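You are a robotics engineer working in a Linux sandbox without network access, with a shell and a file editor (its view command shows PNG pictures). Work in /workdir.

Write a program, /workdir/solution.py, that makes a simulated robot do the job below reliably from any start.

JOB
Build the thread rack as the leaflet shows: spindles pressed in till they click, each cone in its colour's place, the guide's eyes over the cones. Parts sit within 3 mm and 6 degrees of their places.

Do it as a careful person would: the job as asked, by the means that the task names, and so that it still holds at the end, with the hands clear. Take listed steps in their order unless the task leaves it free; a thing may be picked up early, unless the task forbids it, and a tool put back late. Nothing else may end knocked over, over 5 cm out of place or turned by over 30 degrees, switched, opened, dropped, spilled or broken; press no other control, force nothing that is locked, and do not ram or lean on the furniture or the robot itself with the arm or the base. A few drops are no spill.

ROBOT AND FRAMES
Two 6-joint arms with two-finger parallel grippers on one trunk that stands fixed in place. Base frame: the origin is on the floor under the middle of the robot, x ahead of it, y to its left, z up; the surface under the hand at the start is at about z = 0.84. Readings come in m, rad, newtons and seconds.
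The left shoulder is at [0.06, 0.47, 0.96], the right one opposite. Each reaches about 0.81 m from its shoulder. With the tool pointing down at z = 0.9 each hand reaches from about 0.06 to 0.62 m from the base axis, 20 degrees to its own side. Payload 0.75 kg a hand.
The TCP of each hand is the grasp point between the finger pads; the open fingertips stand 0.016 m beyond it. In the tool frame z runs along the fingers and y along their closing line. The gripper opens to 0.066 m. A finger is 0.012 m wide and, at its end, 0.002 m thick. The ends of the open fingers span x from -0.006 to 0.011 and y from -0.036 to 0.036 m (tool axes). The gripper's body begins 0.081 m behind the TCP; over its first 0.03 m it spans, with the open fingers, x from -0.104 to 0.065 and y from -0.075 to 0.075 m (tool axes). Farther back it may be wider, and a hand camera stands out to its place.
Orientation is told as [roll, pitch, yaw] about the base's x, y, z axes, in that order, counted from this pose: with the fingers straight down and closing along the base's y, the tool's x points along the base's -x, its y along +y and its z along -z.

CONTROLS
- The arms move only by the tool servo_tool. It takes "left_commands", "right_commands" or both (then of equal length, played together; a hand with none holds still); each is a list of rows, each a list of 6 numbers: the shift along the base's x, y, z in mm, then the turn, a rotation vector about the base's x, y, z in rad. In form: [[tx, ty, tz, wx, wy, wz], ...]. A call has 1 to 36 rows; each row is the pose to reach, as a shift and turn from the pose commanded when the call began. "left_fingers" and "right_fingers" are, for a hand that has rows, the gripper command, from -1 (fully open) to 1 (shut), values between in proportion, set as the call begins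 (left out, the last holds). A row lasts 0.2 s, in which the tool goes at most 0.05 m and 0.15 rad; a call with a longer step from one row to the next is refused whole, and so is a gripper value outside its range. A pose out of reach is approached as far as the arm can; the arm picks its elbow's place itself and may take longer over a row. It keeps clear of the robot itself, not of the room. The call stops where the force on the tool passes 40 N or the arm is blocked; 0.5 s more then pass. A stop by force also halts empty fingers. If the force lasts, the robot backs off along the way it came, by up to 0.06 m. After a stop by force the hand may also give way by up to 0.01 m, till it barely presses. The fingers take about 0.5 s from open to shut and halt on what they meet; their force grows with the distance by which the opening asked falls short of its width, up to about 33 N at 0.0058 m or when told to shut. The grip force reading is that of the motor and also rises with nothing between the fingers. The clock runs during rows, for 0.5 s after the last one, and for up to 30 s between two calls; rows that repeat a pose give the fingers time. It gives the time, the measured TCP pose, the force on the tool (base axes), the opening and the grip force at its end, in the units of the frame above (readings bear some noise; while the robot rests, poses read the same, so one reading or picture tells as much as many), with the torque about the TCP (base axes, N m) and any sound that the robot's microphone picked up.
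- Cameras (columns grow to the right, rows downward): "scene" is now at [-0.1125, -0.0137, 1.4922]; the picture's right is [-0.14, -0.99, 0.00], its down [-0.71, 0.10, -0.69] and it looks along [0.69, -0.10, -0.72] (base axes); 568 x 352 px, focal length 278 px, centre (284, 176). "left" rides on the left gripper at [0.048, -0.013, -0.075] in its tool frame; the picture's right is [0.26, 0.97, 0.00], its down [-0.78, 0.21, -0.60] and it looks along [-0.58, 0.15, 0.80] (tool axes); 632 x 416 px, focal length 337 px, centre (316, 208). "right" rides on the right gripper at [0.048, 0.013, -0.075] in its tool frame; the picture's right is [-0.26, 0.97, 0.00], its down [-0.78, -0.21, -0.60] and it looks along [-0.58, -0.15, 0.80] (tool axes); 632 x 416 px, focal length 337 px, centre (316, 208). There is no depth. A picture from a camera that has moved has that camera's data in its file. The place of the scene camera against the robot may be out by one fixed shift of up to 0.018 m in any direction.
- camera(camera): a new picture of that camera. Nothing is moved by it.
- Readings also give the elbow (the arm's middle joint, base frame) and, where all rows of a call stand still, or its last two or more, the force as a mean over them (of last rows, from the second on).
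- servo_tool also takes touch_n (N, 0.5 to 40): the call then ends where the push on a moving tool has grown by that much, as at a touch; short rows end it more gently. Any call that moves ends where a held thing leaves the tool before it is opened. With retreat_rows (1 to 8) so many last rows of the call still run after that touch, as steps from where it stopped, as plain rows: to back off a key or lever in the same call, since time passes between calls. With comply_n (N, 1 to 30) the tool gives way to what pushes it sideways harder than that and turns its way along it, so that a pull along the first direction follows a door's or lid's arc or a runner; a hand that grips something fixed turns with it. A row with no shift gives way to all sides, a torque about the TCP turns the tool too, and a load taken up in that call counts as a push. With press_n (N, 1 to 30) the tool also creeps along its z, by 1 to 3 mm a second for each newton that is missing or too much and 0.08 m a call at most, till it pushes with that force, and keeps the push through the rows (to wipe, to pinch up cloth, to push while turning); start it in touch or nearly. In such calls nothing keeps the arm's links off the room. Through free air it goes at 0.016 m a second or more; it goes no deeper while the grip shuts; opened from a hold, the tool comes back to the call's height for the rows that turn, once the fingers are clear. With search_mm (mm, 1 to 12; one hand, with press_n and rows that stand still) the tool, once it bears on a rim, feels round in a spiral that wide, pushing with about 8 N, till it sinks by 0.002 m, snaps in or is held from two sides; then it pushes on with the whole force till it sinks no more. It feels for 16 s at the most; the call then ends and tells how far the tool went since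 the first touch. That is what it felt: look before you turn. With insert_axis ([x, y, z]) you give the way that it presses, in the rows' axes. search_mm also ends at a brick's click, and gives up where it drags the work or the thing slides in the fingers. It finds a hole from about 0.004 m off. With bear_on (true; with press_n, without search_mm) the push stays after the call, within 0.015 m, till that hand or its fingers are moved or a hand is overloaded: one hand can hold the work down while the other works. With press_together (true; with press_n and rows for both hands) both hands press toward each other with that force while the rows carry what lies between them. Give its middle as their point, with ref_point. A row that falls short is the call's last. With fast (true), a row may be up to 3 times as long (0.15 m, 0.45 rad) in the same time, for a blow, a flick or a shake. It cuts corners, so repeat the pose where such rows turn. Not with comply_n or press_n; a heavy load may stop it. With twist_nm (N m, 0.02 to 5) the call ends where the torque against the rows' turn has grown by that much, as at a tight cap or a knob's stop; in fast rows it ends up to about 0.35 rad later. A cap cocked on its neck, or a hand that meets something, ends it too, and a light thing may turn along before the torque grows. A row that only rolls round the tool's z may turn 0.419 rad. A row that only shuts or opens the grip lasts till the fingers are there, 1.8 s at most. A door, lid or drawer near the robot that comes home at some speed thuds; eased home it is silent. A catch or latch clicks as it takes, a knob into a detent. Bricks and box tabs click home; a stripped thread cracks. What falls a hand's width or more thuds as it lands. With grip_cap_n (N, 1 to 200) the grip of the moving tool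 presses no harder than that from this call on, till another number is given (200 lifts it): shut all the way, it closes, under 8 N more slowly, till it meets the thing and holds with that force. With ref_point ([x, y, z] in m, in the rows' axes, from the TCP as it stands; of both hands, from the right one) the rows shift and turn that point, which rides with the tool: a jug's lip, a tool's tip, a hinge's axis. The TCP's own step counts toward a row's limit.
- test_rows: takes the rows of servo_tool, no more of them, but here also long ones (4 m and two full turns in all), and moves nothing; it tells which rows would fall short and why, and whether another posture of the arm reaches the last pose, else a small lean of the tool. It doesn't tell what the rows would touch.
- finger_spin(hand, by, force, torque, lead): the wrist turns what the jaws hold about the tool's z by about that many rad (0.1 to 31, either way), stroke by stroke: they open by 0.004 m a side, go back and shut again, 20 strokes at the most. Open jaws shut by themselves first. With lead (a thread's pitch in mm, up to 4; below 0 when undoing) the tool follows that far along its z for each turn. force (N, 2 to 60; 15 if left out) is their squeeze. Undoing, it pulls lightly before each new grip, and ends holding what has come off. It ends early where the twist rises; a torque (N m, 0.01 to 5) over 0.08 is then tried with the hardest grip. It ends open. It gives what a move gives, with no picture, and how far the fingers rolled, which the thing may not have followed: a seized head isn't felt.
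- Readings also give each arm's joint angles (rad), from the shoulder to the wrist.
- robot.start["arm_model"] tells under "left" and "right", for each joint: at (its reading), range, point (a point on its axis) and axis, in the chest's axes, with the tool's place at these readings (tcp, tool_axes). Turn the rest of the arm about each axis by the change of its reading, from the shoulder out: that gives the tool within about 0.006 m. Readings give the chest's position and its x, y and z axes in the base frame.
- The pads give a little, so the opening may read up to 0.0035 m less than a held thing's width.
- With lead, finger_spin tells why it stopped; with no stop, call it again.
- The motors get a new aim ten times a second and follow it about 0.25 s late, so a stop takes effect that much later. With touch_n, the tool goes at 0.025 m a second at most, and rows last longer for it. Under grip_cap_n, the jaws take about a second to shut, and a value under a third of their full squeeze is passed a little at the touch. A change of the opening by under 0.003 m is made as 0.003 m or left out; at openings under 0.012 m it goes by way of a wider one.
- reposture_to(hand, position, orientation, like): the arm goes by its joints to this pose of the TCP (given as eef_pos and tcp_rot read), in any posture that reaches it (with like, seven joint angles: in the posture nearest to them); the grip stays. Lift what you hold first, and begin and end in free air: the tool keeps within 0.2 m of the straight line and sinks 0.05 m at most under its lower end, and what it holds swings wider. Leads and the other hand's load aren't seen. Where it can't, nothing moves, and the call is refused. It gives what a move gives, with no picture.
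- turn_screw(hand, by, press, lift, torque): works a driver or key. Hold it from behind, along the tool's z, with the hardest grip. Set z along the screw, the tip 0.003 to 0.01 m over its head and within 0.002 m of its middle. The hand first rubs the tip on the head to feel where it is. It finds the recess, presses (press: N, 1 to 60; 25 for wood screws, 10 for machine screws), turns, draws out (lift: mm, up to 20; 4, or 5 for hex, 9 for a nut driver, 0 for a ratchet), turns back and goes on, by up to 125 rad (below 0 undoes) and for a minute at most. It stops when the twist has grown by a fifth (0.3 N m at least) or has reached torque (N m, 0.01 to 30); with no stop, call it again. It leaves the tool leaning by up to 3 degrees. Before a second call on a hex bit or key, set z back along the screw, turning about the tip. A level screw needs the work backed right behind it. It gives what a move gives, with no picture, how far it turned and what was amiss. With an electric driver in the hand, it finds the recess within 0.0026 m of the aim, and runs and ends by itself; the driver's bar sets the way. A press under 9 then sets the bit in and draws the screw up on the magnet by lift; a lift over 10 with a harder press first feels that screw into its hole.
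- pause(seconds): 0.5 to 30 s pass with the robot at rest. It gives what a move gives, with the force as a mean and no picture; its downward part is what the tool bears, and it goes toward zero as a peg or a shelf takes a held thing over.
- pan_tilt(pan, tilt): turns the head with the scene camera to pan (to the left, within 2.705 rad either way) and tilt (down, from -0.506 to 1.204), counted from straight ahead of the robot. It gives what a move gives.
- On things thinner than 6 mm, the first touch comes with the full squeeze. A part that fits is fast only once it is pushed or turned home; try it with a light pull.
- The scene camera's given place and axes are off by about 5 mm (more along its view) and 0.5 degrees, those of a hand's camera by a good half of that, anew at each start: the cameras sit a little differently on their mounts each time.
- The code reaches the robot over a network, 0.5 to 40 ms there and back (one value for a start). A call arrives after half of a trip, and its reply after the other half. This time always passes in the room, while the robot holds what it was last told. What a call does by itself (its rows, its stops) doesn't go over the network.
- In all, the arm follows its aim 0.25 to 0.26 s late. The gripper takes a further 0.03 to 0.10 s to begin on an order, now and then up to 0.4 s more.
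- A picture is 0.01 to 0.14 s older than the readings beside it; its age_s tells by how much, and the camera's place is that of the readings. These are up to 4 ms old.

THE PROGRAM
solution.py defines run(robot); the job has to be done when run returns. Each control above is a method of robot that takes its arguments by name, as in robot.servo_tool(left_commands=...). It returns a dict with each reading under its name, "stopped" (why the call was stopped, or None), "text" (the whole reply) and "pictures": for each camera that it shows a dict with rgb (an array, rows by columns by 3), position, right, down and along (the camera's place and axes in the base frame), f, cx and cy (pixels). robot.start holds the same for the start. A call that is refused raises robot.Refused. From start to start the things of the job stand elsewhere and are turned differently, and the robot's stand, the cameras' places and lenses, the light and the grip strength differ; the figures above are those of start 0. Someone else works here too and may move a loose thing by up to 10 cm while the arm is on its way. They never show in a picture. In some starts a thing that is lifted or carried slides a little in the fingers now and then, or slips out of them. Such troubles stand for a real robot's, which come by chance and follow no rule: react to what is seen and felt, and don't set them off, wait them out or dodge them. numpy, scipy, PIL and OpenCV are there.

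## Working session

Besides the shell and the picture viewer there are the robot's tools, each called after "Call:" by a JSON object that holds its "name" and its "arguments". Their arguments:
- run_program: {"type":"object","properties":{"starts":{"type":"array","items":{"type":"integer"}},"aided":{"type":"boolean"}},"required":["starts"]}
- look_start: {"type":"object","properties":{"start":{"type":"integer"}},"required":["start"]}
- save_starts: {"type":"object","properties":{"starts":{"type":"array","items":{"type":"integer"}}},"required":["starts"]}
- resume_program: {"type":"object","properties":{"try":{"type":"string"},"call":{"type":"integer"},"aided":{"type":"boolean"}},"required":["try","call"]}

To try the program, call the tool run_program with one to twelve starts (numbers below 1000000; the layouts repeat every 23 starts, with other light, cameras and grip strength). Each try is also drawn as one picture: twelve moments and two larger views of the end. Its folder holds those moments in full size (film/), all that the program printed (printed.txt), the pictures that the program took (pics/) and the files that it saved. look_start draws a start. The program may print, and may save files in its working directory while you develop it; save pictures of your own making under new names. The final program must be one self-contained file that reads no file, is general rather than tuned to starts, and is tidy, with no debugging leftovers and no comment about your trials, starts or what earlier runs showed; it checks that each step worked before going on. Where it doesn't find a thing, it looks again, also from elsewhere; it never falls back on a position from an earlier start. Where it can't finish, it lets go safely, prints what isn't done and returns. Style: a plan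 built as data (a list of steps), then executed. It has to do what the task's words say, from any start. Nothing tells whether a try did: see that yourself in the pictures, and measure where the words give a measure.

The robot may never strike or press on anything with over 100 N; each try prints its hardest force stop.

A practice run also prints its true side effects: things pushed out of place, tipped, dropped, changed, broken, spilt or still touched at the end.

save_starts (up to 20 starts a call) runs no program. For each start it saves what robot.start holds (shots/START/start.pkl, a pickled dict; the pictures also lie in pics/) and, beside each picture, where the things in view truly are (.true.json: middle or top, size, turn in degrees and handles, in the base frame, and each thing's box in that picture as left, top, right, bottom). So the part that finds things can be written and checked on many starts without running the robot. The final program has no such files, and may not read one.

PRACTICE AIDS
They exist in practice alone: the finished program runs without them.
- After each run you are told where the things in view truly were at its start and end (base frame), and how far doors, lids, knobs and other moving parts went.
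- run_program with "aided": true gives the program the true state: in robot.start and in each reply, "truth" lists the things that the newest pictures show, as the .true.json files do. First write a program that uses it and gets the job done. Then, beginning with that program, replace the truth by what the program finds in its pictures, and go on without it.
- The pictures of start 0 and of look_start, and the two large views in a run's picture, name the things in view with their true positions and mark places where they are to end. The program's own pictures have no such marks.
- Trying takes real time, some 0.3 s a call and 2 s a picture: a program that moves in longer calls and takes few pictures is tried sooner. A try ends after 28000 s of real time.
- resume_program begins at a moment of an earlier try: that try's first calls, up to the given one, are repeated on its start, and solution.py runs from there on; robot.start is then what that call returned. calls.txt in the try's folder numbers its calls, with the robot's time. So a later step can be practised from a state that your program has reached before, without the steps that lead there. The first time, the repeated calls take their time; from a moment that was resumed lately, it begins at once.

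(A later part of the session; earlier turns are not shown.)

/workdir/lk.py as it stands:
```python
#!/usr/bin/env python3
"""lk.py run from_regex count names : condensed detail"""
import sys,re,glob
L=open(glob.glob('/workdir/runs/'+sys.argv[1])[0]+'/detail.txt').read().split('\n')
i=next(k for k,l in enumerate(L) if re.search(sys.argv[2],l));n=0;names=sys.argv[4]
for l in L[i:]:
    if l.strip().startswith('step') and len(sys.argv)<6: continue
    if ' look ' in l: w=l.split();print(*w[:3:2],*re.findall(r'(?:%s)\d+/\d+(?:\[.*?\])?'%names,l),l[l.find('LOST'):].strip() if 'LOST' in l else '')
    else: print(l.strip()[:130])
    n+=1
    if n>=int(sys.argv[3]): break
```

Call:
{"name": "run_program", "arguments": {"starts": [56,48,51,75,53,54,55,58,62,63,67,68], "aided": true}}

```text
start 56: the program ran to its end; ended at 1608 s after 826 calls; force stops 0; side effects: none; picture: runs/033_start56/film.png
truly, at the start (base frame, m): cone pad middle [0.405, 0.16, 0.855], turned 57.0 degrees; cone holder middle [0.351, -0.25, 0.869], turned 134.0 degrees; cone pad middle [0.504, 0.166, 0.855], turned 99.0 degrees; cone holder middle [0.468, -0.256, 0.869], turned 69.0 degrees; cone pad middle [0.413, 0.244, 0.855], turned -85.0 degrees; cone holder middle [0.554, -0.293, 0.869], turned -116.0 degrees; cone of thread middle [0.555, -0.37, 0.904], turned -90.0 degrees; cone of thread middle [0.395, -0.526, 0.863], turned -8.0 degrees; cone of thread middle [0.46, -0.37, 0.904], turned -90.0 degrees; square mast middle [0.51, 0.235, 0.951], turned -90.0 degrees; thread guide middle [0.377, -0.056, 0.862], turned -87.0 degrees; spindle middle [0.365, 0.09, 0.896], turned -90.0 degrees; spindle middle [0.46, 0.09, 0.896], turned -90.0 degrees; spindle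 middle [0.555, 0.09, 0.896], turned -90.0 degrees; thread kit board middle [0.46, -0.09, 0.86], turned -90.0 degrees; thread rack base middle [0.525, -0.09, 0.873], turned -90.0 degrees
truly, at the end (base frame, m): cone pad middle [0.504, -0.175, 0.873], turned 7.0 degrees; cone pad middle [0.502, -0.005, 0.873], turned -21.0 degrees; cone pad middle [0.503, -0.09, 0.873], turned -125.0 degrees; cone of thread middle [0.503, -0.004, 0.931], turned -177.0 degrees; cone of thread middle [0.504, -0.09, 0.931], turned -146.0 degrees; cone of thread middle [0.503, -0.174, 0.931], turned -92.0 degrees; square mast middle [0.567, -0.09, 0.969], turned 0.0 degrees; thread guide middle [0.536, -0.089, 1.06], turned -90.0 degrees
The thread rack is built.
calls 827 pics 188 t 1607.7 real 4581

start 48: the program ran to its end; ended at 1745 s after 908 calls; force stops 0; side effects: none; picture: runs/033_start48/film.png
truly, at the start (base frame, m): cone pad middle [0.461, 0.111, 0.855], turned 117.0 degrees; cone holder middle [0.39, -0.353, 0.869], turned -2.0 degrees; cone pad middle [0.543, 0.266, 0.844], turned -25.0 degrees; cone holder middle [0.479, -0.3, 0.869], turned -10.0 degrees; cone pad middle [0.358, 0.156, 0.855], turned 153.0 degrees; cone holder middle [0.575, -0.33, 0.869], turned 134.0 degrees; cone of thread middle [0.605, -0.42, 0.904], turned -90.0 degrees; cone of thread middle [0.374, -0.459, 0.904], turned 167.0 degrees; cone of thread middle [0.51, -0.42, 0.904], turned -90.0 degrees; square mast middle [0.56, 0.185, 0.951], turned -90.0 degrees; thread guide middle [0.424, -0.14, 0.862], turned -90.0 degrees; spindle middle [0.415, 0.04, 0.896], turned -90.0 degrees; spindle middle [0.51, 0.04, 0.896], turned -90.0 degrees; spindle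 middle [0.605, 0.04, 0.896], turned -90.0 degrees; thread kit board middle [0.51, -0.14, 0.86], turned -90.0 degrees; thread rack base middle [0.575, -0.14, 0.873], turned -90.0 degrees
truly, at the end (base frame, m): cone pad middle [0.554, -0.224, 0.873], turned 78.0 degrees; cone pad middle [0.554, -0.055, 0.873], turned -115.0 degrees; cone pad middle [0.553, -0.139, 0.873], turned 106.0 degrees; cone of thread middle [0.555, -0.056, 0.931], turned -110.0 degrees; cone of thread middle [0.554, -0.14, 0.931], turned 144.0 degrees; cone of thread middle [0.554, -0.225, 0.931], turned -87.0 degrees; square mast middle [0.617, -0.139, 0.969], turned -90.0 degrees; thread guide middle [0.586, -0.14, 1.06], turned -90.0 degrees
guide, socket: the guide has not gone home
The thread rack is built.
calls 909 pics 204 t 1745.2 real 5074

start 51: the program ran to its end; ended at 1552 s after 845 calls; force stops 0; side effects: none; picture: runs/033_start51/film.png
truly, at the start (base frame, m): cone pad middle [0.402, 0.228, 0.855], turned -126.0 degrees; cone holder middle [0.325, -0.241, 0.869], turned 83.0 degrees; cone pad middle [0.515, 0.149, 0.855], turned 145.0 degrees; cone holder middle [0.437, -0.269, 0.869], turned 11.0 degrees; cone pad middle [0.561, 0.307, 0.844], turned 30.0 degrees; cone holder middle [0.583, -0.267, 0.869], turned -90.0 degrees; cone of thread middle [0.555, -0.37, 0.904], turned -90.0 degrees; cone of thread middle [0.384, -0.337, 0.904], turned -93.0 degrees; cone of thread middle [0.46, -0.37, 0.904], turned -90.0 degrees; square mast middle [0.51, 0.235, 0.951], turned -90.0 degrees; thread guide middle [0.374, -0.09, 0.862], turned -90.0 degrees; spindle middle [0.365, 0.09, 0.896], turned -90.0 degrees; spindle middle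 [0.46, 0.09, 0.896], turned -90.0 degrees; spindle middle [0.555, 0.09, 0.896], turned -90.0 degrees; thread kit board middle [0.46, -0.09, 0.86], turned -90.0 degrees; thread rack base middle [0.525, -0.09, 0.873], turned -90.0 degrees
truly, at the end (base frame, m): cone pad middle [0.503, -0.174, 0.873], turned 35.0 degrees; cone pad middle [0.503, -0.005, 0.873], turned 55.0 degrees; cone pad middle [0.503, -0.09, 0.873], turned -60.0 degrees; cone of thread middle [0.503, -0.005, 0.931], turned 170.0 degrees; cone of thread middle [0.504, -0.09, 0.931], turned 91.0 degrees; cone of thread middle [0.503, -0.176, 0.931], turned 97.0 degrees; square mast middle [0.567, -0.09, 0.969], turned 0.0 degrees; thread guide middle [0.535, -0.09, 1.06], turned -90.0 degrees
The thread rack is built.
calls 846 pics 182 t 1551.8 real 4276

start 75: the program ran to its end; ended at 1583 s after 693 calls; force stops 0; side effects: none; picture: runs/033_start75/film.png
truly, at the start (base frame, m): cone pad middle [0.33, 0.185, 0.855], turned 132.0 degrees; cone holder middle [0.403, -0.267, 0.869], turned -94.0 degrees; cone pad middle [0.416, 0.251, 0.855], turned -73.0 degrees; cone holder middle [0.296, -0.24, 0.864], turned -165.0 degrees; cone pad middle [0.643, 0.212, 0.844], turned -150.0 degrees; cone holder middle [0.58, -0.3, 0.869], turned 104.0 degrees; cone of thread middle [0.555, -0.37, 0.904], turned -90.0 degrees; cone of thread middle [0.304, -0.523, 0.862], turned 1.0 degrees; cone of thread middle [0.407, -0.442, 0.904], turned 27.0 degrees; square mast middle [0.51, 0.235, 0.951], turned -90.0 degrees; thread guide middle [0.374, -0.09, 0.862], turned -90.0 degrees; spindle middle [0.365, 0.09, 0.896], turned -90.0 degrees; spindle middle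 [0.46, 0.09, 0.896], turned -90.0 degrees; spindle middle [0.555, 0.09, 0.896], turned -90.0 degrees; thread kit board middle [0.46, -0.09, 0.86], turned -90.0 degrees; thread rack base middle [0.525, -0.09, 0.873], turned -90.0 degrees
truly, at the end (base frame, m): cone pad middle [0.503, -0.174, 0.873], turned 123.0 degrees; cone pad middle [0.503, -0.09, 0.873], turned -128.0 degrees; cone pad middle [0.502, -0.005, 0.873], turned 161.0 degrees; cone of thread middle [0.502, -0.006, 0.931], turned -36.0 degrees; cone of thread middle [0.503, -0.09, 0.931], turned 114.0 degrees; cone of thread middle [0.502, -0.175, 0.931], turned -125.0 degrees; square mast middle [0.326, 0.043, 0.859], turned 0.0 degrees; thread guide middle [0.374, -0.09, 0.862], turned -90.0 degrees
mast, socket: no hand can take the mast to its place
mast, socket: no hand can take the mast to its place
mast, socket: no hand can take the mast to its place
mast, socket: no hand can take the mast to its place
mast, socket: no hand can take the mast to its place
mast, socket: no hand can take the mast to its place
Giving up: no hand can take the mast to its place
Not done: mast (socket), guide (socket)
calls 694 pics 157 t 1583.5 real 4664

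start 53: the program ran to its end; ended at 1754 s after 962 calls; force stops 0; side effects: none; picture: runs/033_start53/film.png
truly, at the start (base frame, m): cone pad middle [0.393, 0.264, 0.855], turned 87.0 degrees; cone holder middle [0.449, -0.176, 0.869], turned 168.0 degrees; cone pad middle [0.595, 0.219, 0.855], turned -161.0 degrees; cone holder middle [0.506, -0.211, 0.869], turned -4.0 degrees; cone pad middle [0.483, 0.314, 0.855], turned -4.0 degrees; cone holder middle [0.655, -0.225, 0.869], turned -21.0 degrees; cone of thread middle [0.605, -0.32, 0.904], turned -90.0 degrees; cone of thread middle [0.401, -0.327, 0.904], turned -25.0 degrees; cone of thread middle [0.51, -0.32, 0.904], turned -90.0 degrees; square mast middle [0.56, 0.285, 0.951], turned -90.0 degrees; thread guide middle [0.424, -0.04, 0.862], turned -90.0 degrees; spindle middle [0.415, 0.14, 0.896], turned -90.0 degrees; spindle middle [0.51, 0.14, 0.896], turned -90.0 degrees; spindle middle [0.605, 0.14, 0.896], turned -90.0 degrees; thread kit board middle [0.51, -0.04, 0.86], turned -90.0 degrees; thread rack base middle [0.575, -0.04, 0.873], turned -90.0 degrees
truly, at the end (base frame, m): cone pad middle [0.553, -0.124, 0.873], turned 141.0 degrees; cone pad middle [0.553, 0.045, 0.873], turned 156.0 degrees; cone pad middle [0.553, -0.039, 0.873], turned -73.0 degrees; cone of thread middle [0.551, 0.046, 0.931], turned -152.0 degrees; cone of thread middle [0.554, -0.041, 0.931], turned 132.0 degrees; cone of thread middle [0.553, -0.124, 0.931], turned -111.0 degrees; square mast middle [0.617, -0.039, 0.969], turned 180.0 degrees; thread guide middle [0.586, -0.04, 1.06], turned -90.0 degrees
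pad, right: the pad or its place has moved
The thread rack is built.
calls 963 pics 212 t 1754.3 real 5210

start 54: the program ran to its end; ended at 1807 s after 871 calls; force stops 0; side effects: none; picture: runs/033_start54/film.png
truly, at the start (base frame, m): cone pad middle [0.4, 0.246, 0.855], turned -156.0 degrees; cone holder middle [0.494, -0.251, 0.869], turned -162.0 degrees; cone pad middle [0.591, 0.358, 0.844], turned -147.0 degrees; cone holder middle [0.371, -0.174, 0.869], turned 20.0 degrees; cone pad middle [0.662, 0.222, 0.855], turned 132.0 degrees; cone holder middle [0.623, -0.211, 0.869], turned -29.0 degrees; cone of thread middle [0.605, -0.32, 0.904], turned -90.0 degrees; cone of thread middle [0.383, -0.321, 0.904], turned -107.0 degrees; cone of thread middle [0.406, -0.48, 0.862], turned -157.0 degrees; square mast middle [0.56, 0.285, 0.951], turned -90.0 degrees; thread guide middle [0.424, -0.04, 0.862], turned -90.0 degrees; spindle middle [0.415, 0.14, 0.896], turned -90.0 degrees; spindle middle [0.51, 0.14, 0.896], turned -90.0 degrees; spindle middle [0.605, 0.14, 0.896], turned -90.0 degrees; thread kit board middle [0.51, -0.04, 0.86], turned -90.0 degrees; thread rack base middle [0.575, -0.04, 0.873], turned -90.0 degrees
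truly, at the end (base frame, m): cone pad middle [0.553, -0.124, 0.873], turned -135.0 degrees; cone pad middle [0.552, -0.039, 0.873], turned -95.0 degrees; cone pad middle [0.552, 0.046, 0.873], turned 44.0 degrees; cone of thread middle [0.552, 0.045, 0.931], turned -32.0 degrees; cone of thread middle [0.554, -0.04, 0.931], turned -15.0 degrees; cone of thread middle [0.552, -0.125, 0.931], turned -76.0 degrees; square mast middle [0.617, -0.04, 0.969], turned 0.0 degrees; thread guide middle [0.585, -0.039, 1.06], turned -90.0 degrees
The thread rack is built.
calls 872 pics 189 t 1806.6 real 4913

start 55: the program ran to its end; ended at 1688 s after 872 calls; force stops 0; side effects: none; picture: runs/033_start55/film.png
truly, at the start (base frame, m): cone pad middle [0.454, 0.262, 0.855], turned -102.0 degrees; cone holder middle [0.365, -0.28, 0.869], turned -90.0 degrees; cone pad middle [0.354, 0.272, 0.855], turned -147.0 degrees; cone holder middle [0.52, -0.28, 0.869], turned -34.0 degrees; cone pad middle [0.578, 0.244, 0.855], turned 33.0 degrees; cone holder middle [0.59, -0.274, 0.869], turned 88.0 degrees; cone of thread middle [0.414, -0.349, 0.904], turned 78.0 degrees; cone of thread middle [0.318, -0.359, 0.904], turned 7.0 degrees; cone of thread middle [0.317, -0.531, 0.863], turned 4.0 degrees; square mast middle [0.51, 0.235, 0.951], turned -90.0 degrees; thread guide middle [0.374, -0.09, 0.862], turned -90.0 degrees; spindle middle [0.365, 0.09, 0.896], turned -90.0 degrees; spindle middle [0.46, 0.09, 0.896], turned -90.0 degrees; spindle middle [0.555, 0.09, 0.896], turned -90.0 degrees; thread kit board middle [0.46, -0.09, 0.86], turned -90.0 degrees; thread rack base middle [0.525, -0.09, 0.873], turned -90.0 degrees
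truly, at the end (base frame, m): cone pad middle [0.504, -0.091, 0.873], turned 13.0 degrees; cone pad middle [0.504, -0.175, 0.873], turned 36.0 degrees; cone pad middle [0.504, -0.005, 0.873], turned 119.0 degrees; cone of thread middle [0.503, -0.006, 0.931], turned 157.0 degrees; cone of thread middle [0.504, -0.09, 0.931], turned -165.0 degrees; cone of thread middle [0.503, -0.176, 0.931], turned -159.0 degrees; square mast middle [0.568, -0.09, 0.969], turned 0.0 degrees; thread guide middle [0.536, -0.09, 1.061], turned -90.0 degrees
guide, socket: the mast leans
The thread rack is built.
calls 873 pics 199 t 1687.6 real 4874

start 58: the program ran to its end; ended at 2140 s after 1038 calls; force stops 0; side effects: ts blue on the floor; picture: runs/033_start58/film.png
truly, at the start (base frame, m): cone pad middle [0.4, 0.166, 0.855], turned -51.0 degrees; cone holder middle [0.369, -0.353, 0.869], turned -5.0 degrees; cone pad middle [0.307, 0.094, 0.855], turned -26.0 degrees; cone holder middle [0.432, -0.358, 0.869], turned -71.0 degrees; cone pad middle [0.614, 0.147, 0.854], turned -141.0 degrees; cone holder middle [0.552, -0.359, 0.869], turned -168.0 degrees; cone of thread middle [0.555, -0.47, 0.904], turned -90.0 degrees; cone of thread middle [0.316, -0.46, 0.904], turned -76.0 degrees; cone of thread middle [0.345, -0.643, 0.862], turned -159.0 degrees; square mast middle [0.51, 0.135, 0.951], turned -90.0 degrees; thread guide middle [0.374, -0.19, 0.862], turned -90.0 degrees; spindle middle [0.365, -0.01, 0.896], turned -90.0 degrees; spindle middle [0.46, -0.01, 0.896], turned -90.0 degrees; spindle middle [0.555, -0.01, 0.896], turned -90.0 degrees; thread kit board middle [0.46, -0.19, 0.86], turned -90.0 degrees; thread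 rack base middle [0.525, -0.19, 0.873], turned -90.0 degrees
truly, at the end (base frame, m): cone pad middle [0.502, -0.19, 0.873], turned -96.0 degrees; cone pad middle [0.502, -0.275, 0.873], turned 105.0 degrees; cone pad middle [0.503, -0.105, 0.873], turned -154.0 degrees; cone holder middle [0.503, -0.275, 0.896], turned -98.0 degrees; cone of thread middle [0.503, -0.106, 0.931], turned 167.0 degrees; cone of thread middle [0.502, -0.191, 0.931], turned 136.0 degrees; square mast middle [0.51, 0.135, 0.951], turned -90.0 degrees; thread guide middle [0.374, -0.19, 0.862], turned -90.0 degrees; spindle middle [0.503, -0.275, 0.899], turned 8.0 degrees
blue cone, right: the right arm was stopped: stopped in row 11 (right hand): the held thing left the tool; the commanded pose is now the measured one
blue cone, right: the blue cone is nowhere to be seen
blue cone, right: the blue cone is nowhere to be seen
blue cone, right: the blue cone is nowhere to be seen
blue cone, right: the blue cone is nowhere to be seen
blue cone, right: the blue cone is nowhere to be seen
Giving up: the blue cone is nowhere to be seen
Not done: blue cone (right), mast (socket), guide (socket)
calls 1039 pics 333 t 2139.6 real 4453

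start 62: the program ran to its end; ended at 1915 s after 933 calls; force stops 0; side effects: none; picture: runs/033_start62/film.png
truly, at the start (base frame, m): cone pad middle [0.478, 0.332, 0.844], turned 27.0 degrees; cone holder middle [0.327, -0.253, 0.869], turned 44.0 degrees; cone pad middle [0.456, 0.222, 0.855], turned 72.0 degrees; cone holder middle [0.456, -0.262, 0.869], turned 72.0 degrees; cone pad middle [0.613, 0.244, 0.855], turned -70.0 degrees; cone holder middle [0.536, -0.269, 0.869], turned 12.0 degrees; cone of thread middle [0.555, -0.37, 0.904], turned -90.0 degrees; cone of thread middle [0.415, -0.371, 0.904], turned 176.0 degrees; cone of thread middle [0.36, -0.529, 0.862], turned -7.0 degrees; square mast middle [0.51, 0.235, 0.951], turned -90.0 degrees; thread guide middle [0.374, -0.099, 0.862], turned -105.0 degrees; spindle middle [0.365, 0.09, 0.896], turned -90.0 degrees; spindle middle [0.46, 0.09, 0.896], turned -90.0 degrees; spindle middle [0.555, 0.09, 0.896], turned -90.0 degrees; thread kit board middle [0.46, -0.09, 0.86], turned -90.0 degrees; thread rack base middle [0.525, -0.09, 0.873], turned -90.0 degrees
truly, at the end (base frame, m): cone pad middle [0.503, -0.175, 0.873], turned 76.0 degrees; cone pad middle [0.503, -0.09, 0.873], turned -135.0 degrees; cone pad middle [0.503, -0.005, 0.873], turned -24.0 degrees; cone of thread middle [0.503, -0.005, 0.931], turned -177.0 degrees; cone of thread middle [0.503, -0.09, 0.931], turned 169.0 degrees; cone of thread middle [0.502, -0.175, 0.931], turned -115.0 degrees; square mast middle [0.567, -0.089, 0.969], turned 0.0 degrees; thread guide middle [0.536, -0.089, 1.06], turned -90.0 degrees
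yellow cone, middle: the right arm was stopped: stopped in row 7 (right hand): the held thing left the tool; the commanded pose is now the measured one
The thread rack is built.
calls 934 pics 212 t 1914.8 real 5185

start 63: the program ran to its end; ended at 1530 s after 799 calls; force stops 0; side effects: none; picture: runs/033_start63/film.png
truly, at the start (base frame, m): cone pad middle [0.583, 0.124, 0.855], turned -10.0 degrees; cone holder middle [0.515, -0.303, 0.869], turned -97.0 degrees; cone pad middle [0.582, 0.222, 0.855], turned 163.0 degrees; cone holder middle [0.356, -0.311, 0.869], turned -166.0 degrees; cone pad middle [0.441, 0.244, 0.85], turned -16.0 degrees; cone holder middle [0.586, -0.311, 0.869], turned -62.0 degrees; cone of thread middle [0.555, -0.42, 0.904], turned -90.0 degrees; cone of thread middle [0.449, -0.583, 0.863], turned -1.0 degrees; cone of thread middle [0.411, -0.425, 0.904], turned -42.0 degrees; square mast middle [0.51, 0.185, 0.951], turned -90.0 degrees; thread guide middle [0.374, -0.14, 0.862], turned -90.0 degrees; spindle middle [0.365, 0.04, 0.896], turned -90.0 degrees; spindle middle [0.46, 0.04, 0.896], turned -90.0 degrees; spindle middle [0.555, 0.04, 0.896], turned -90.0 degrees; thread kit board middle [0.46, -0.14, 0.86], turned -90.0 degrees; thread rack base middle [0.525, -0.14, 0.873], turned -90.0 degrees
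truly, at the end (base frame, m): cone pad middle [0.504, -0.055, 0.873], turned -80.0 degrees; cone pad middle [0.504, -0.14, 0.873], turned 151.0 degrees; cone pad middle [0.503, -0.224, 0.873], turned -67.0 degrees; cone of thread middle [0.503, -0.054, 0.931], turned 167.0 degrees; cone of thread middle [0.504, -0.14, 0.931], turned 155.0 degrees; cone of thread middle [0.503, -0.225, 0.931], turned 176.0 degrees; square mast middle [0.567, -0.14, 0.969], turned 0.0 degrees; thread guide middle [0.536, -0.14, 1.06], turned -90.0 degrees
The thread rack is built.
calls 800 pics 179 t 1529.8 real 3980

start 67: the program ran to its end; ended at 1712 s after 820 calls; force stops 0; side effects: none; picture: runs/033_start67/film.png
truly, at the start (base frame, m): cone pad middle [0.488, 0.175, 0.855], turned 90.0 degrees; cone holder middle [0.341, -0.276, 0.869], turned -53.0 degrees; cone pad middle [0.322, 0.238, 0.855], turned -169.0 degrees; cone holder middle [0.436, -0.292, 0.869], turned 32.0 degrees; cone pad middle [0.459, 0.298, 0.844], turned 73.0 degrees; cone holder middle [0.56, -0.26, 0.869], turned -99.0 degrees; cone of thread middle [0.555, -0.37, 0.904], turned -90.0 degrees; cone of thread middle [0.346, -0.354, 0.904], turned 85.0 degrees; cone of thread middle [0.357, -0.531, 0.862], turned -177.0 degrees; square mast middle [0.51, 0.235, 0.951], turned -90.0 degrees; thread guide middle [0.374, -0.09, 0.862], turned -90.0 degrees; spindle middle [0.365, 0.09, 0.896], turned -90.0 degrees; spindle middle [0.46, 0.09, 0.896], turned -90.0 degrees; spindle middle [0.555, 0.09, 0.896], turned -90.0 degrees; thread kit board middle [0.46, -0.09, 0.86], turned -90.0 degrees; thread rack base middle [0.525, -0.09, 0.873], turned -90.0 degrees
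truly, at the end (base frame, m): cone pad middle [0.503, -0.005, 0.873], turned 20.0 degrees; cone pad middle [0.504, -0.175, 0.873], turned -39.0 degrees; cone pad middle [0.504, -0.09, 0.873], turned 43.0 degrees; cone of thread middle [0.503, -0.004, 0.931], turned 170.0 degrees; cone of thread middle [0.503, -0.09, 0.931], turned -82.0 degrees; cone of thread middle [0.504, -0.175, 0.931], turned -25.0 degrees; square mast middle [0.567, -0.09, 0.969], turned 0.0 degrees; thread guide middle [0.536, -0.09, 1.06], turned -90.0 degrees
The thread rack is built.
calls 821 pics 178 t 1711.7 real 4722

start 68: the program ran to its end; ended at 502 s after 158 calls; force stops 0; side effects: none; picture: runs/033_start68/film.png
truly, at the start (base frame, m): cone pad middle [0.333, 0.228, 0.855], turned 51.0 degrees; cone holder middle [0.386, -0.25, 0.869], turned 9.0 degrees; cone pad middle [0.444, 0.241, 0.855], turned -173.0 degrees; cone holder middle [0.46, -0.28, 0.869], turned -90.0 degrees; cone pad middle [0.605, 0.258, 0.855], turned -123.0 degrees; cone holder middle [0.606, -0.305, 0.869], turned -12.0 degrees; cone of thread middle [0.555, -0.37, 0.904], turned -90.0 degrees; cone of thread middle [0.345, -0.536, 0.862], turned 169.0 degrees; cone of thread middle [0.343, -0.354, 0.904], turned -83.0 degrees; square mast middle [0.51, 0.235, 0.951], turned -90.0 degrees; thread guide middle [0.374, -0.09, 0.862], turned -90.0 degrees; spindle middle [0.365, 0.09, 0.896], turned -90.0 degrees; spindle middle [0.46, 0.09, 0.896], turned -90.0 degrees; spindle middle [0.555, 0.09, 0.896], turned -90.0 degrees; thread kit board middle [0.46, -0.09, 0.86], turned -90.0 degrees; thread rack base middle [0.525, -0.09, 0.873], turned -90.0 degrees
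truly, at the end (base frame, m): cone pad middle [0.333, 0.228, 0.855], turned 51.0 degrees; cone holder middle [0.386, -0.25, 0.869], turned 9.0 degrees; cone pad middle [0.444, 0.241, 0.855], turned -173.0 degrees; cone holder middle [0.46, -0.28, 0.869], turned -90.0 degrees; cone pad middle [0.605, 0.258, 0.855], turned -123.0 degrees; cone holder middle [0.606, -0.305, 0.869], turned -12.0 degrees; cone of thread middle [0.555, -0.37, 0.904], turned -90.0 degrees; cone of thread middle [0.345, -0.536, 0.862], turned 169.0 degrees; cone of thread middle [0.343, -0.354, 0.904], turned -83.0 degrees; square mast middle [0.51, 0.235, 0.951], turned -90.0 degrees; thread guide middle [0.374, -0.09, 0.862], turned -90.0 degrees; spindle middle [0.503, -0.175, 0.899], turned -118.0 degrees; spindle middle [0.503, -0.09, 0.899], turned -152.0 degrees; spindle middle [0.555, 0.09, 0.896], turned -90.0 degrees
spindle, left: no hand can take the spindle to its place
spindle, left: no hand can take the spindle to its place
spindle, left: no hand can take the spindle to its place
spindle, left: no hand can take the spindle to its place
spindle, left: no hand can take the spindle to its place
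spindle, left: no hand can take the spindle to its place
Giving up: no hand can take the spindle to its place
Not done: spindle (left), pad (right), pad (middle), pad (left), holder (left), holder (middle), holder (right), red cone (left), yellow cone (middle), blue cone (right), mast (socket), guide (socket)
calls 159 pics 39 t 502.0 real 2009
```

```bash
cd /workdir; grep -v '^      step' runs/033_start68/detail.txt | cut -c1-330 | tail -32
```

```text
  > recover #145 25.8s 
#146 look head 12.0s boa94/135 bas86/167[1 -1 0] red83/89[0 -1 0] yel82/104[0 1 1] blu87/102[0 0 0] pad82/55[2 0 1] pad89/40[2 0 0] hol91/38[0 -1 0] hol89/39[0 -1 0] hol86/24[0 -1 -1] spi93/28[1 -1 0] spi87/27[1 -1 0] spi33/13 gui89/153[1 0 0] mas66/28[2 -1 0] LOST: guide
  > plan_legs #146 14.7s spindle L25/36(inf)
  > plan_legs #146 45.7s spindle L25/36(inf)
  > plan_legs #146 52.7s spindle L25/36(inf)
  > plan_legs #146 24.1s spindle L25/36(inf)
!! spindle, left: no hand can take the spindle to its place
  > recover #148 23.8s 
#149 look head 36.7s boa94/135 bas86/167[1 -1 0] red83/89[0 -1 0] yel82/104[0 1 1] blu86/102[0 0 0] pad82/55[2 0 1] pad87/41[2 0 0] hol91/38[0 -1 0] hol88/39[0 -1 0] hol83/24[0 -1 -1] spi93/28[1 -1 0] spi87/27[1 -1 0] spi27/13 gui90/153[1 0 0] mas67/28[2 -1 0] LOST: guide
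  > plan_legs #149 48.7s spindle L25/36(inf)
  > plan_legs #149 17.7s spindle L25/36(inf)
  > plan_legs #149 46.9s spindle L25/36(inf)
  > plan_legs #149 35.9s spindle L25/36(inf)
!! spindle, left: no hand can take the spindle to its place
  > recover #151 25.7s 
#152 look head 8.0s boa94/135 bas86/167[1 -1 0] red83/89[0 -1 0] yel82/105[0 1 1] blu87/102[0 0 0] pad83/52[2 0 1] pad87/41[2 0 0] hol91/38[0 -1 0] hol89/39[0 -1 0] hol85/24[0 -1 -1] spi93/28[1 -1 0] spi87/27[1 -1 0] spi34/13 gui87/153[1 0 0] mas69/26[2 -1 0] LOST: guide
  > plan_legs #152 26.6s spindle L25/36(inf)
  > plan_legs #152 38.1s spindle L25/36(inf)
  > plan_legs #152 51.3s spindle L25/36(inf)
  > plan_legs #152 38.7s spindle L25/36(inf)
!! spindle, left: no hand can take the spindle to its place
  > recover #154 25.2s 
#155 look head 13.8s boa95/135 bas86/167[1 -1 0] red83/89[0 -1 0] yel83/108[0 1 1] blu87/102[0 0 0] pad84/51[2 0 1] pad87/43[2 0 0] hol91/38[0 -1 0] hol89/39[0 -1 0] hol85/24[0 -1 -1] spi93/28[1 -1 0] spi86/27[1 -1 0] spi39/12 gui90/153[1 0 0] mas70/26[2 -1 0] LOST: guide
  > plan_legs #155 46.4s spindle L25/36(inf)
  > plan_legs #155 13.2s spindle L25/36(inf)
  > plan_legs #155 46.2s spindle L25/36(inf)
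  > plan_legs #155 37.9s spindle L25/36(inf)
!! spindle, left: no hand can take the spindle to its place
  > recover #157 25.8s 
!! Giving up: no hand can take the spindle to its place
!! Not done: spindle (left), pad (right), pad (middle), pad (left), holder (left), holder (middle), holder (right), red cone (left), yellow cone (middle), blue cone (right), mast (socket), guide (socket)
!! calls 159 pics 39 t 502.0 real 2009
```

```bash
cd /workdir && awk '/== call .* blue cone/{f=1} f' runs/033_start75/detail.txt | cut -c1-300 | head -70
```

```text
== call 672 t=1520 blue cone right [-0.9 -0.2 -0. ]
#673 look head 1.8s boa96/175 bas85/131[-1 0 0] red89/84[-1 0 0] yel90/87[-1 -1 0] blu86/84[-2 -1 0] pad96/17[-1 0 -7] pad91/32[-1 -1 1] pad83/37[-1 -1 1] gui91/155[-2 -1 0] mas89/51 
  > plan_legs #673 3.5s mast L45/185(inf)
  > plan_legs #673 3.5s mast L45/185(inf)
!! mast, socket: no hand can take the mast to its place
  > recover #675 7.2s 
#676 look head 0.8s boa95/174 bas84/132[-1 0 0] red89/84[-1 0 0] yel89/88[-1 -1 0] blu86/87[-2 -1 0] pad97/18[-1 0 -7] pad92/32[-1 -1 1] pad84/37[-1 -1 1] gui91/155[-2 -1 0] mas90/52 
  > plan_legs #676 3.6s mast L45/185(inf)
  > plan_legs #676 3.3s mast L45/185(inf)
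!! mast, socket: no hand can take the mast to its place
  > recover #678 8.2s 
#679 look head 0.9s boa95/175 bas84/132[-1 0 0] red87/88[-1 0 0] yel90/88[-1 -1 0] blu86/89[-2 -1 0] pad97/18[-1 0 -7] pad92/32[-1 -1 1] pad84/37[-1 -1 1] gui91/156[-2 -1 0] mas90/51 
  > plan_legs #679 4.7s mast L45/185(inf)
  > plan_legs #679 3.6s mast L45/185(inf)
!! mast, socket: no hand can take the mast to its place
  > recover #681 7.8s 
#682 look head 0.8s boa95/175 bas85/132[-1 0 0] red87/91[-1 0 0] yel90/88[-1 -1 0] blu86/88[-2 -1 0] pad97/18[-1 0 -7] pad92/32[-1 -1 1] pad84/37[-1 -1 1] gui90/156[-2 -1 0] mas89/49 
  > plan_legs #682 3.6s mast L45/185(inf)
  > plan_legs #682 3.2s mast L45/185(inf)
!! mast, socket: no hand can take the mast to its place
  > recover #684 6.7s 
#685 look head 0.9s boa96/175 bas85/132[-1 0 0] red90/92[-1 0 0] yel90/89[-1 -1 0] blu86/87[-2 -1 0] pad97/18[-1 0 -7] pad92/33[-1 -1 1] pad84/37[-1 -1 1] gui91/157[-2 -1 0] mas87/42 
  > plan_legs #685 4.2s mast L45/185(inf)
  > plan_legs #685 5.0s mast L45/185(inf)
!! mast, socket: no hand can take the mast to its place
  > recover #687 6.7s 
#688 look head 0.9s boa96/175 bas84/132[-1 0 0] red88/92[-1 0 0] yel90/90[-1 -1 0] blu86/87[-2 -1 0] pad97/18[-1 0 -7] pad92/33[-1 -1 1] pad84/37[-1 -1 1] gui90/158[-2 -1 0] mas89/42 
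  > plan_legs #688 4.6s mast L45/185(inf)
  > plan_legs #688 3.2s mast L45/185(inf)
!! mast, socket: no hand can take the mast to its place
  > recover #690 7.8s 
!! Giving up: no hand can take the mast to its place
!! Not done: mast (socket), guide (socket)
!! calls 694 pics 157 t 1583.5 real 4664
```

```bash
cd /workdir && awk '/== call .* yellow cone/{f=1} f' runs/033_start58/detail.txt | cut -c1-300 | head -40
```

```text
== call 581 t=1075 yellow cone middle [-0.4 -0.8 -0.2]
#582 look head 6.6s boa95/171 bas90/159[2 -2 0] red86/90[3 -2 0] yel84/89[3 -2 0] blu85/22[-1 -1 1] pad77/35[3 -2 0] pad94/41[2 -2 1] pad90/33[3 -2 1] hol77/35[2 -2 0] spi74/22[2 -2 0] gui87/33[2 -1 0] mas83/102[5 -2 0] 
  > plan_legs #582 0.2s blue cone R50/62(1.1)
#585 look right 5.6s boa90/85 bas91/188[2 -2 0] red71/48[3 -2 0] yel90/85[3 -2 0] blu89/212[-1 -2 1] pad91/22[3 -2 0] pad84/42[2 -2 1] pad94/16[3 -2 1] hol86/57[2 -2 0] spi86/29[2 -2 0] gui79/99[2 -1 0] mas88/109[5 -2 0] fin95/38 fin63/22 fin89/74 fin93/76 
#587 look right 3.7s boa92/19 bas89/191[2 -2 0] red73/45[3 -2 0] yel90/88[3 -2 0] blu84/262[-1 -1 1] pad79/20[3 -2 0] pad76/42[2 -2 1] pad81/15[3 -2 1] hol93/54[2 -2 0] spi89/30[2 -2 0] gui78/13[2 -1 0] mas87/110[5 -2 0] fin89/40 fin56/22 fin91/74 fin96/76 
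      step r z 878.2 miss [ 0.4 -0.5 -1.4] F [ 4.7 -5.7 -2.7] w 65.9
      step r z 875.1 miss [-0.2  0.1 -2.2] F [ 3.6 -4.4 -0.6] w 65.9
      step r z 872.0 miss [ 0.8 -0.1 -0.9] F [ 1.7 -2.4  0.3] w 65.9
      step r z 868.8 miss [ 0.7  0.4 -0.9] F [ 1.7 -2.7 -0.5] w 65.9
  > grasp #592 31.8s True blue cone w 44.1 F 27
      step r z 873.8 miss [ 1.2 -1.2 -1.8] F [ 0.2 -0.5 -5.5] w 44.1
      step r z 878.8 miss [ 0.6 -0.4 -0.7] F [ 0.3 -0.3 -4. ] w 44.1
#596 look right 10.2s boa98/32 bas89/14[2 -2 0] red74/38[3 -2 0] yel88/92[3 -2 0] blu77/241[0 -1 0] pad67/12[3 -2 1] pad83/29[2 -2 1] hol93/38[2 -2 0] spi86/32[2 -2 0] mas86/92[5 -2 0] fin91/40 fin64/23 fin94/67 fin95/51 
  > plan_legs #596 0.1s blue cone R50/62(0.5)
   #597 servo_tool {} heard: thud | stopped in row 11 (right hand): the held thing left the tool; the commanded pose is now the measured one
!! blue cone, right: the right arm was stopped: stopped in row 11 (right hand): the held thing left the tool; the commanded pose is now the measured one
  > recover #600 5.5s 
#601 look head 6.9s boa95/171 bas89/160[2 -2 0] red87/89[3 -2 0] yel84/89[3 -2 0] blu23/103 pad79/34[3 -2 1] pad96/43[2 -2 1] pad91/34[3 -2 1] hol84/37[2 -2 0] spi76/19[2 -2 0] gui90/33[2 -1 0] mas81/99[5 -2 0] LOST: blue cone
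#605 look head 4.5s boa95/191 bas86/184 red86/89[3 -2 0] yel84/90[3 -2 0] blu10/115 pad79/34[3 -2 0] pad95/43[2 -2 1] pad92/34[3 -2 1] hol83/37[2 -2 0] spi77/19[2 -2 0] gui92/159[2 -1 0] mas85/100[5 -2 0] LOST: blue cone
#607 look right 2.5s boa87/80 bas90/169 blu22/227 pad92/65[2 -2 1] hol95/47[2 -2 0] gui81/88[2 -1 0] fin87/74 fin98/76 LOST: blue cone
#609 look right 1.4s boa95/62 blu21/257 fin94/74 fin99/76 LOST: blue cone
#611 look right 7.7s boa97/55 bas69/137[2 -2 0] red87/275[3 -2 0] yel90/206[3 -2 0] pad73/42[3 -2 0] pad82/59[3 -2 1] gui68/351[2 -1 0] fin95/74 fin97/76 LOST: blue cone
#613 look right 4.2s boa77/31 bas90/244[2 -2 0] red92/259[3 -2 0] yel88/218[3 -2 0] pad93/20[3 -2 1] pad87/51[2 -2 1] pad73/64[3 -2 1] gui71/261[2 -1 0] fin90/74 fin97/76 LOST: blue cone
#616 look left 1.6s boa83/54 bas66/94[2 -2 0] gui86/332[2 -1 0] fin96/76 fin97/73 LOST: blue cone
#618 look left 4.1s boa89/49 bas93/348[2 -2 0] red85/65[3 -2 0] yel98/42[3 -2 0] pad80/29[3 -2 1] gui75/26[2 -1 0] fin93/76 fin93/73 LOST: blue cone
#620 look right 12.3s boa95/81 bas94/280[2 -2 0] pad92/43[2 -2 1] hol91/72[2 -2 0] spi75/19[2 -2 0] gui83/199[2 -1 0] fin92/74 fin91/76 LOST: blue cone
#622 look right 7.5s boa87/46 bas93/174[2 -2 0] yel79/54[3 -2 0] pad84/37[3 -2 0] pad91/79[2 -2 1] hol95/121[2 -2 0] spi79/55[2 -2 0] gui78/116[2 -1 0] fin95/74 fin97/76 LOST: blue cone
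#624 look left 0.9s boa92/49 bas85/14[2 -3 0] gui89/60[2 -1 0] mas95/106[5 -2 0] fin96/76 fin97/73 LOST: blue cone
#626 look left 0.9s boa92/79 bas97/20[2 -3 0] mas84/53[5 -2 0] fin99/76 fin98/73 LOST: blue cone
#628 look right 4.6s boa93/93 bas89/124 yel96/29[3 -2 0] blu30/240 pad75/33[3 -2 0] pad91/42[2 -2 1] hol86/59[2 -2 0] spi78/41[1 -2 1] gui85/167[2 -1 0] fin94/74 fin97/76 LOST: blue cone
#630 look right 2.2s boa95/73 bas98/14 blu24/33 fin94/74 fin98/76 LOST: blue cone
  > search #630 126.3s 
#633 look head 8.8s boa95/190 bas86/186 red86/89[3 -2 0] yel83/86[3 -2 0] blu11/114 pad80/35[3 -2 0] pad95/43[2 -2 1] pad92/34[3 -2 1] hol84/35[2 -2 0] spi76/19[2 -2 1] gui92/159[2 -1 0] mas86/100[5 -2 0] LOST: blue cone
#635 look right 2.8s boa97/87 blu19/234 fin96/74 fin99/76 LOST: blue cone
#637 look right 2.4s boa88/74 blu20/255 fin86/74 fin97/76 LOST: blue cone
#639 look right 4.7s boa92/63 bas93/168[2 -3 0] red94/37[3 -2 0] yel80/31[3 -2 0] pad87/63[3 -2 1] pad81/47[2 -2 1] pad92/66[3 -2 1] gui90/359[2 -1 0] mas84/13[5 -2 0] fin95/74 fin97/76 LOST: blue cone
#641 look right 11.7s boa91/46 bas93/269[2 -3 0] red91/34[3 -2 0] yel92/241[3 -2 0] pad75/21[3 -2 0] pad92/92[2 -2 1] pad78/57[3 -2 1] hol85/105[2 -2 0] spi72/60[2 -2 0] gui70/263[2 -1 0] fin93/74 fin98/76 LOST: blue cone
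#644 look left 2.8s boa77/68 bas75/20[2 -3 0] gui86/266[2 -1 0] mas93/57[5 -2 0] fin98/76 fin97/73 LOST: blue cone
#646 look left 8.5s boa90/49 bas93/348[2 -3 0] red93/69[3 -2 0] yel97/39[3 -2 0] pad81/27[3 -2 1] gui81/27[2 -1 0] fin95/76 fin92/73 LOST: blue cone
#648 look right 2.4s boa97/48 bas89/279[2 -3 0] yel90/81[3 -2 0] pad79/47[3 -2 0] pad92/83[2 -2 1] hol90/125[2 -2 0] spi75/56[2 -2 0] gui89/68[2 -1 0] fin93/74 fin97/76 LOST: blue cone
```

```bash
cd /workdir && grep -v '^      step' runs/033_start68/detail.txt | cut -c1-300 | head -70
```

```text
#10 look left 6.7s boa62/73 bas94/73[5 1 0] pad95/98[3 0 0] pad91/91[2 1 0] pad91/87[3 2 0] spi83/76[4 0 0] spi82/75[4 1 0] gui84/258[5 0 0] mas80/92[3 1 0] fin92/78 fin97/73 
#12 look left 1.4s boa98/51 pad95/72[3 2 0] pad95/98[3 3 0] spi91/46[4 2 0] fin96/78 fin95/73 
#14 look left 11.0s boa97/45 bas95/327[6 2 0] blu91/65[8 0 0] pad89/12[3 2 0] hol96/119[7 1 0] spi82/77[4 1 0] spi77/46[4 2 0] gui84/279[5 1 0] fin90/78 fin94/73 
#16 look right 25.2s boa77/74 bas96/40[3 0 0] red95/135[3 0 0] yel79/207[4 1 1] blu93/35[3 -1 0] hol97/121[3 -1 0] hol96/123[3 0 0] hol90/112[4 0 -1] gui83/75[2 -1 0] fin96/75 fin97/78 
#18 look right 1.3s boa99/47 yel82/180[0 0 1] blu86/116[0 -1 0] fin91/75 fin93/78 
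#20 look right 4.4s boa96/34 bas93/332[0 0 0] red96/38[0 -1 0] blu91/27[0 0 0] hol97/135[0 0 0] hol91/143[0 -1 0] gui77/283[0 0 0] fin96/75 fin98/78 
== call 20 t=60 surveyed
#21 look head 10.5s boa92/171 bas95/164[0 -1 0] red83/58[0 -1 0] yel79/105[0 1 1] blu86/103[0 0 0] pad88/44[1 0 0] pad91/39[1 0 0] pad93/21[2 0 -1] hol91/39[0 0 0] hol89/39[0 -1 0] hol80/25[0 -1 -1] spi77/29[1 0 0] spi86/26[1 0 0] spi81/29[1 0 0] gui89/150[0 0 0] mas76/22[1 0 0] 
  > plan_legs #21 1.6s spindle R45/36(1.1)
  > plan_legs #21 1.3s spindle R40/36(1.2)
  > plan_legs #21 1.5s spindle R55/54(3.7)
#26 look right 2.9s boa97/31 pad81/141[1 1 1] pad85/25[1 1 0] spi70/96[1 1 0] gui77/62[1 1 0] fin73/78 fin98/78 
#28 look right 25.1s boa99/20 pad75/101[1 1 1] pad88/32[1 1 0] spi74/108[1 1 0] gui57/35[1 1 0] fin73/78 fin98/78 
  > grasp #34 65.2s True spindle w 8.6 F 34
#38 look right 3.0s boa97/26 bas91/21[1 0 0] pad85/90[1 1 1] pad83/114[2 1 0] spi73/108[1 0 0] gui76/22[1 1 0] fin49/76 fin96/58 
  > plan_legs #38 0.1s spindle R44/36(0.5)
  > watch #43 21.7s left
#44 look right 2.0s boa98/16 bas88/271[1 0 0] spi72/109[0 0 0] fin53/76 fin97/57 
#45 look left 4.7s boa85/55 bas95/272[1 0 0] yel79/179[0 1 1] blu84/156[0 1 0] hol99/14[0 0 0] spi91/23[1 0 1] spi82/31[1 0 0] spi82/92[2 0 0] gui86/321[1 1 0] fin88/78 fin96/73 
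#50 look left 9.4s boa88/58 bas90/247[1 0 0] yel81/175[0 1 1] blu86/162[0 1 0] spi86/22[0 0 1] spi84/30[1 0 0] spi82/94[2 0 0] gui86/306[1 1 0] fin89/78 fin95/73 
#58 look right 5.9s bas80/228[1 0 0] spi66/105[1 0 2] fin54/76 fin94/57 
  > refit_held 1mm/1deg [1 0 1] 01mm0.76
#59 look left 13.1s boa92/59 bas89/242[1 0 0] yel83/173[0 1 1] blu83/164[0 1 0] spi77/31[1 0 0] spi81/91[2 0 0] gui85/292[1 1 0] fin93/78 fin96/73 
  > enter #59 91.4s rel [0.  0.4 6.5] tilt [-0.5  1.5 -0. ] sd [1.2 0.6 1. ]
  > push #61 4.4s 8 [0.6 0.3 1.9] F [0.9 0.3 5.7] 
  > push #62 3.6s 11 [0.6 0.2 2. ] F [-1.2 -0.5  7.1] 
   #63 servo_tool {} heard: snap
  > push #63 3.7s 14 [ 0.3 -0.2  1.1] F [ 2.1  2.2 10.6] snap
  > push #64 3.7s 4 [ 0.2 -0.2  1.2] F [1.8 1.3 0.2] snap
#67 look left 4.1s boa88/36 bas94/290[1 0 0] yel83/180[0 1 1] blu85/163[0 1 0] spi98/17[1 0 0] spi78/31[1 0 0] spi80/91[2 0 0] gui83/324[1 1 0] fin92/78 fin97/73 
#68 look right 28.4s bas88/317[1 0 0] hol96/83[0 0 0] spi77/111[1 0 0] gui48/114[1 1 0] fin68/78 fin97/78 
  > leave_in_seat #68 37.0s 
== call 68 t=148 spindle right [0.1 0.  0. ]
#69 look head 11.2s boa91/113 bas86/125[1 0 0] yel78/83[0 1 1] blu86/99[0 1 0] pad85/50[1 1 1] pad83/55[1 1 0] pad91/33[2 0 0] hol86/37[0 0 0] spi77/26[1 0 0] spi90/29[2 0 0] gui85/103[1 1 0] mas81/92[1 0 0] 
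  > plan_legs #69 0.9s spindle R45/36(1.1)
  > plan_legs #69 3.8s spindle L45/72(4.0)
#73 look right 3.4s boa97/17 bas66/83[1 0 0] pad82/81[1 1 1] pad79/139[1 0 0] spi73/109[1 0 0] fin77/78 fin96/78 
#75 look right 2.9s bas91/59[1 0 0] pad97/15[1 1 1] pad74/138[1 0 0] spi78/108[1 0 0] fin80/78 fin96/78 
  > grasp #80 27.9s True spindle w 8.6 F 33
#84 look right 6.8s boa91/24 bas92/49[1 0 0] pad78/27[1 1 1] pad80/143[1 0 0] spi71/108[1 0 1] fin55/77 fin97/59 
  > plan_legs #84 0.1s spindle R44/36(0.5)
  > watch #88 14.0s left
#89 look right 3.3s boa94/16 bas88/169[1 0 0] spi74/53[1 0 0] spi69/106[1 0 0] fin54/75 fin96/59 
#90 look left 17.6s boa83/21 bas95/347[1 -1 0] blu98/14[0 0 0] spi83/85[1 0 0] spi75/74[1 0 0] spi70/60[2 0 13] fin94/78 fin96/73 fin92/21 fin42/16 
#94 look left 5.1s boa88/20 bas95/337[1 -1 0] blu90/43[0 0 0] hol98/13[0 -1 0] spi87/78[1 -1 0] spi78/75[1 -1 1] spi65/68[2 0 13] fin93/78 fin97/73 fin98/19 fin39/20 
#108 look right 2.0s boa92/15 bas87/165[1 -1 0] spi72/50[1 -1 0] spi66/104[1 0 1] fin39/50 fin97/59 
#109 look left 8.8s boa91/18 bas94/344[1 -1 0] blu97/14[0 0 0] spi83/82[1 -1 0] spi73/76[1 -1 0] spi72/65[2 0 13] fin94/78 fin98/73 fin75/25 fin69/23 
#113 look left 6.6s boa91/18 bas95/338[1 -1 0] blu90/44[0 0 0] hol99/15[0 -1 0] spi79/87[1 -1 0] spi76/73[1 -1 1] spi67/65[2 0 13] fin93/78 fin98/73 fin97/22 fin59/20 
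#121 look right 3.4s bas84/145[1 -1 0] spi71/23[1 -1 0] spi68/100[1 -1 1] fin40/48 fin95/59 
#122 look left 10.0s boa90/24 bas95/337[1 -1 0] blu87/43[0 0 0] hol97/47[0 0 0] hol99/30[0 -1 0] spi84/87[1 -1 0] spi79/60[1 -1 1] spi68/63[2 0 13] fin91/78 fin97/73 fin96/22 fin33/19 
  > enter #122 160.4s rel [-0.4  0.3  5.3] tilt [-0.2  0.5 -0. ] sd [0.5 0.3 0.4]
  > push #124 4.4s 8 [-0.2  0.1  1.9] F [-2.  -3.7  4.8] 
  > push #125 4.1s 11 [-0.3  0.   1.9] F [-1.3 -2.4  6.6] 
  > push #126 5.3s 14 [-0.3  0.   1.7] F [1.6 1.7 9.6] 
   #127 servo_tool {} heard: snap
  > push #127 4.5s 17 [ 0.1 -0.2  0.8] F [ 1.6  1.6 10.2] snap
  > push #128 4.2s 4 [ 0.  -0.   0.9] F [0.2 0.8 1.2] snap
#131 look left 2.3s boa92/20 bas96/388[1 -1 0] blu90/42[0 0 0] hol95/50[0 0 0] hol97/32[0 -1 0] spi85/85[1 -1 0] spi82/69[1 -1 0] spi74/64[2 0 13] gui75/77[1 0 0] fin87/78 fin96/73 fin91/70 fin81/26 
#132 look right 38.2s boa92/15 bas76/244[1 -1 0] spi57/14[1 -1 0] spi58/113[1 -1 0] gui35/109[1 0 0] fin87/77 fin93/78 LOST: guide
  > leave_in_seat #132 44.9s 
== call 132 t=245 spindle middle [-0.   0.   0.1]
#133 look head 25.5s boa96/95 bas81/14[1 -1 0] red80/15[0 -1 0] blu81/21[0 0 0] pad82/58[2 0 1] pad79/54[2 0 0] pad85/36[3 -1 0] hol93/29[0 0 0] spi74/30[3 0 8] gui88/106[1 0 0] mas84/91[3 0 0] LOST: guide
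  > plan_legs #133 0.7s spindle L40/36(1.4)
#139 look left 67.3s boa96/21 bas88/112[1 -1 0] spi63/85 fin93/78 fin48/78 LOST: guide
  > grasp #140 109.6s False spindle w 32.0 F 0
  > plan_legs #140 45.1s spindle L25/36(inf)
  > plan_legs #140 45.2s spindle L25/36(inf)
  > plan_legs #140 21.5s spindle L25/36(inf)
  > plan_legs #140 32.0s spindle L25/36(inf)
!! spindle, left: no hand can take the spindle to its place
```

```bash
cd /workdir && ./ov.py 033_start75; ./lk.py 033_start75 'mas' 200 'mas' 2>/dev/null | cut -c1-120 | awk 'NR%1==0' | head -0; grep -n 'clear_the_way\|set_down\|plan_legs.*mast\|grasp.*mast' runs/033_start75/detail.txt | head
```

```text
## 033_start75
   21 surveyed +21/6
   86 spindle right +65/16 R55/54 rf7mm0.72 rf7mm0.65 14s
  133 spindle middle +47/11 L45/72 rf6mm0.71 rf4mm0.53 14s
  183 spindle left +50/11 L45/36 rf4mm0.71 rf1mm0.76 20s
  234 pad right +51/11 L10/5
  282 pad middle +48/11 L50/5 rf0mm0.68 rf1mm0.89
  368 pad left +86/16 L35/5 set_do clear_ L35/5 rf2mm0.76 rf1mm0.71
  422 holder left +54/11 R36/21
  475 holder middle +53/13 R18/21 search rf2mm0.91
  525 holder right +50/11 R18/21
  575 red cone +50/11 R50/62
  624 yellow cone +49/11 R50/62 rf1mm0.96
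  672 blue cone +48/11 R50/62
  end [no hand can take the mast to its place] recove [no hand can take the mast to its place] recove [no hand can take the mast to its place] recove [no hand can take the mast to its place] recove [no hand can take the mast to its place] recove [no hand can take the mast to its place] recove [no hand can take the mast to its place] [mast (socket), guide (socket)] [!! calls 694 pics 157 t 1583.5 real 4664]
280:  > grasp #298 48.8s True mast w 11.2 F 23
292:  > set_down #314 56.4s 
293:  > clear_the_way #314 126.5s 
627:  > plan_legs #673 3.5s mast L45/185(inf)
628:  > plan_legs #673 3.5s mast L45/185(inf)
632:  > plan_legs #676 3.6s mast L45/185(inf)
633:  > plan_legs #676 3.3s mast L45/185(inf)
637:  > plan_legs #679 4.7s mast L45/185(inf)
638:  > plan_legs #679 3.6s mast L45/185(inf)
642:  > plan_legs #682 3.6s mast L45/185(inf)
```

```bash
cd /workdir && cat mont.py | head -20; python3 - <<'E'
import cv2,numpy as np
ims=[cv2.imread('/workdir/runs/033_start68/o%04d.jpg'%n) for n in (90,133,139,146)]
ims=[cv2.resize(i,(948,624)) for i in ims]
cv2.imwrite('/workdir/v/m.png',np.vstack([np.hstack(ims[:2]),np.hstack(ims[2:])]))
E
```

```text
import sys,cv2,numpy as np
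def mont(files,out,cols=3,scale=1.0,crop=None,label=True):
    ims=[]
    for f in files:
        im=cv2.imread(f)
        if crop: im=im[crop[1]:crop[3],crop[0]:crop[2]]
        im=cv2.resize(im,None,fx=scale,fy=scale,interpolation=cv2.INTER_CUBIC if scale>1 else cv2.INTER_AREA)
        if label: cv2.putText(im,f[-34:],(4,14),cv2.FONT_HERSHEY_SIMPLEX,0.45,(0,255,255),1)
        ims.append(im)
    h=max(i.shape[0] for i in ims); w=max(i.shape[1] for i in ims)
    rows=(len(ims)+cols-1)//cols
    M=np.zeros((rows*h,cols*w,3),np.uint8)
    for k,i in enumerate(ims): M[k//cols*h:k//cols*h+i.shape[0],k%cols*w:k%cols*w+i.shape[1]]=i
    cv2.imwrite(out,M)
if __name__=='__main__':
    mont(sys.argv[4:],sys.argv[1],int(sys.argv[2]),float(sys.argv[3]))
```

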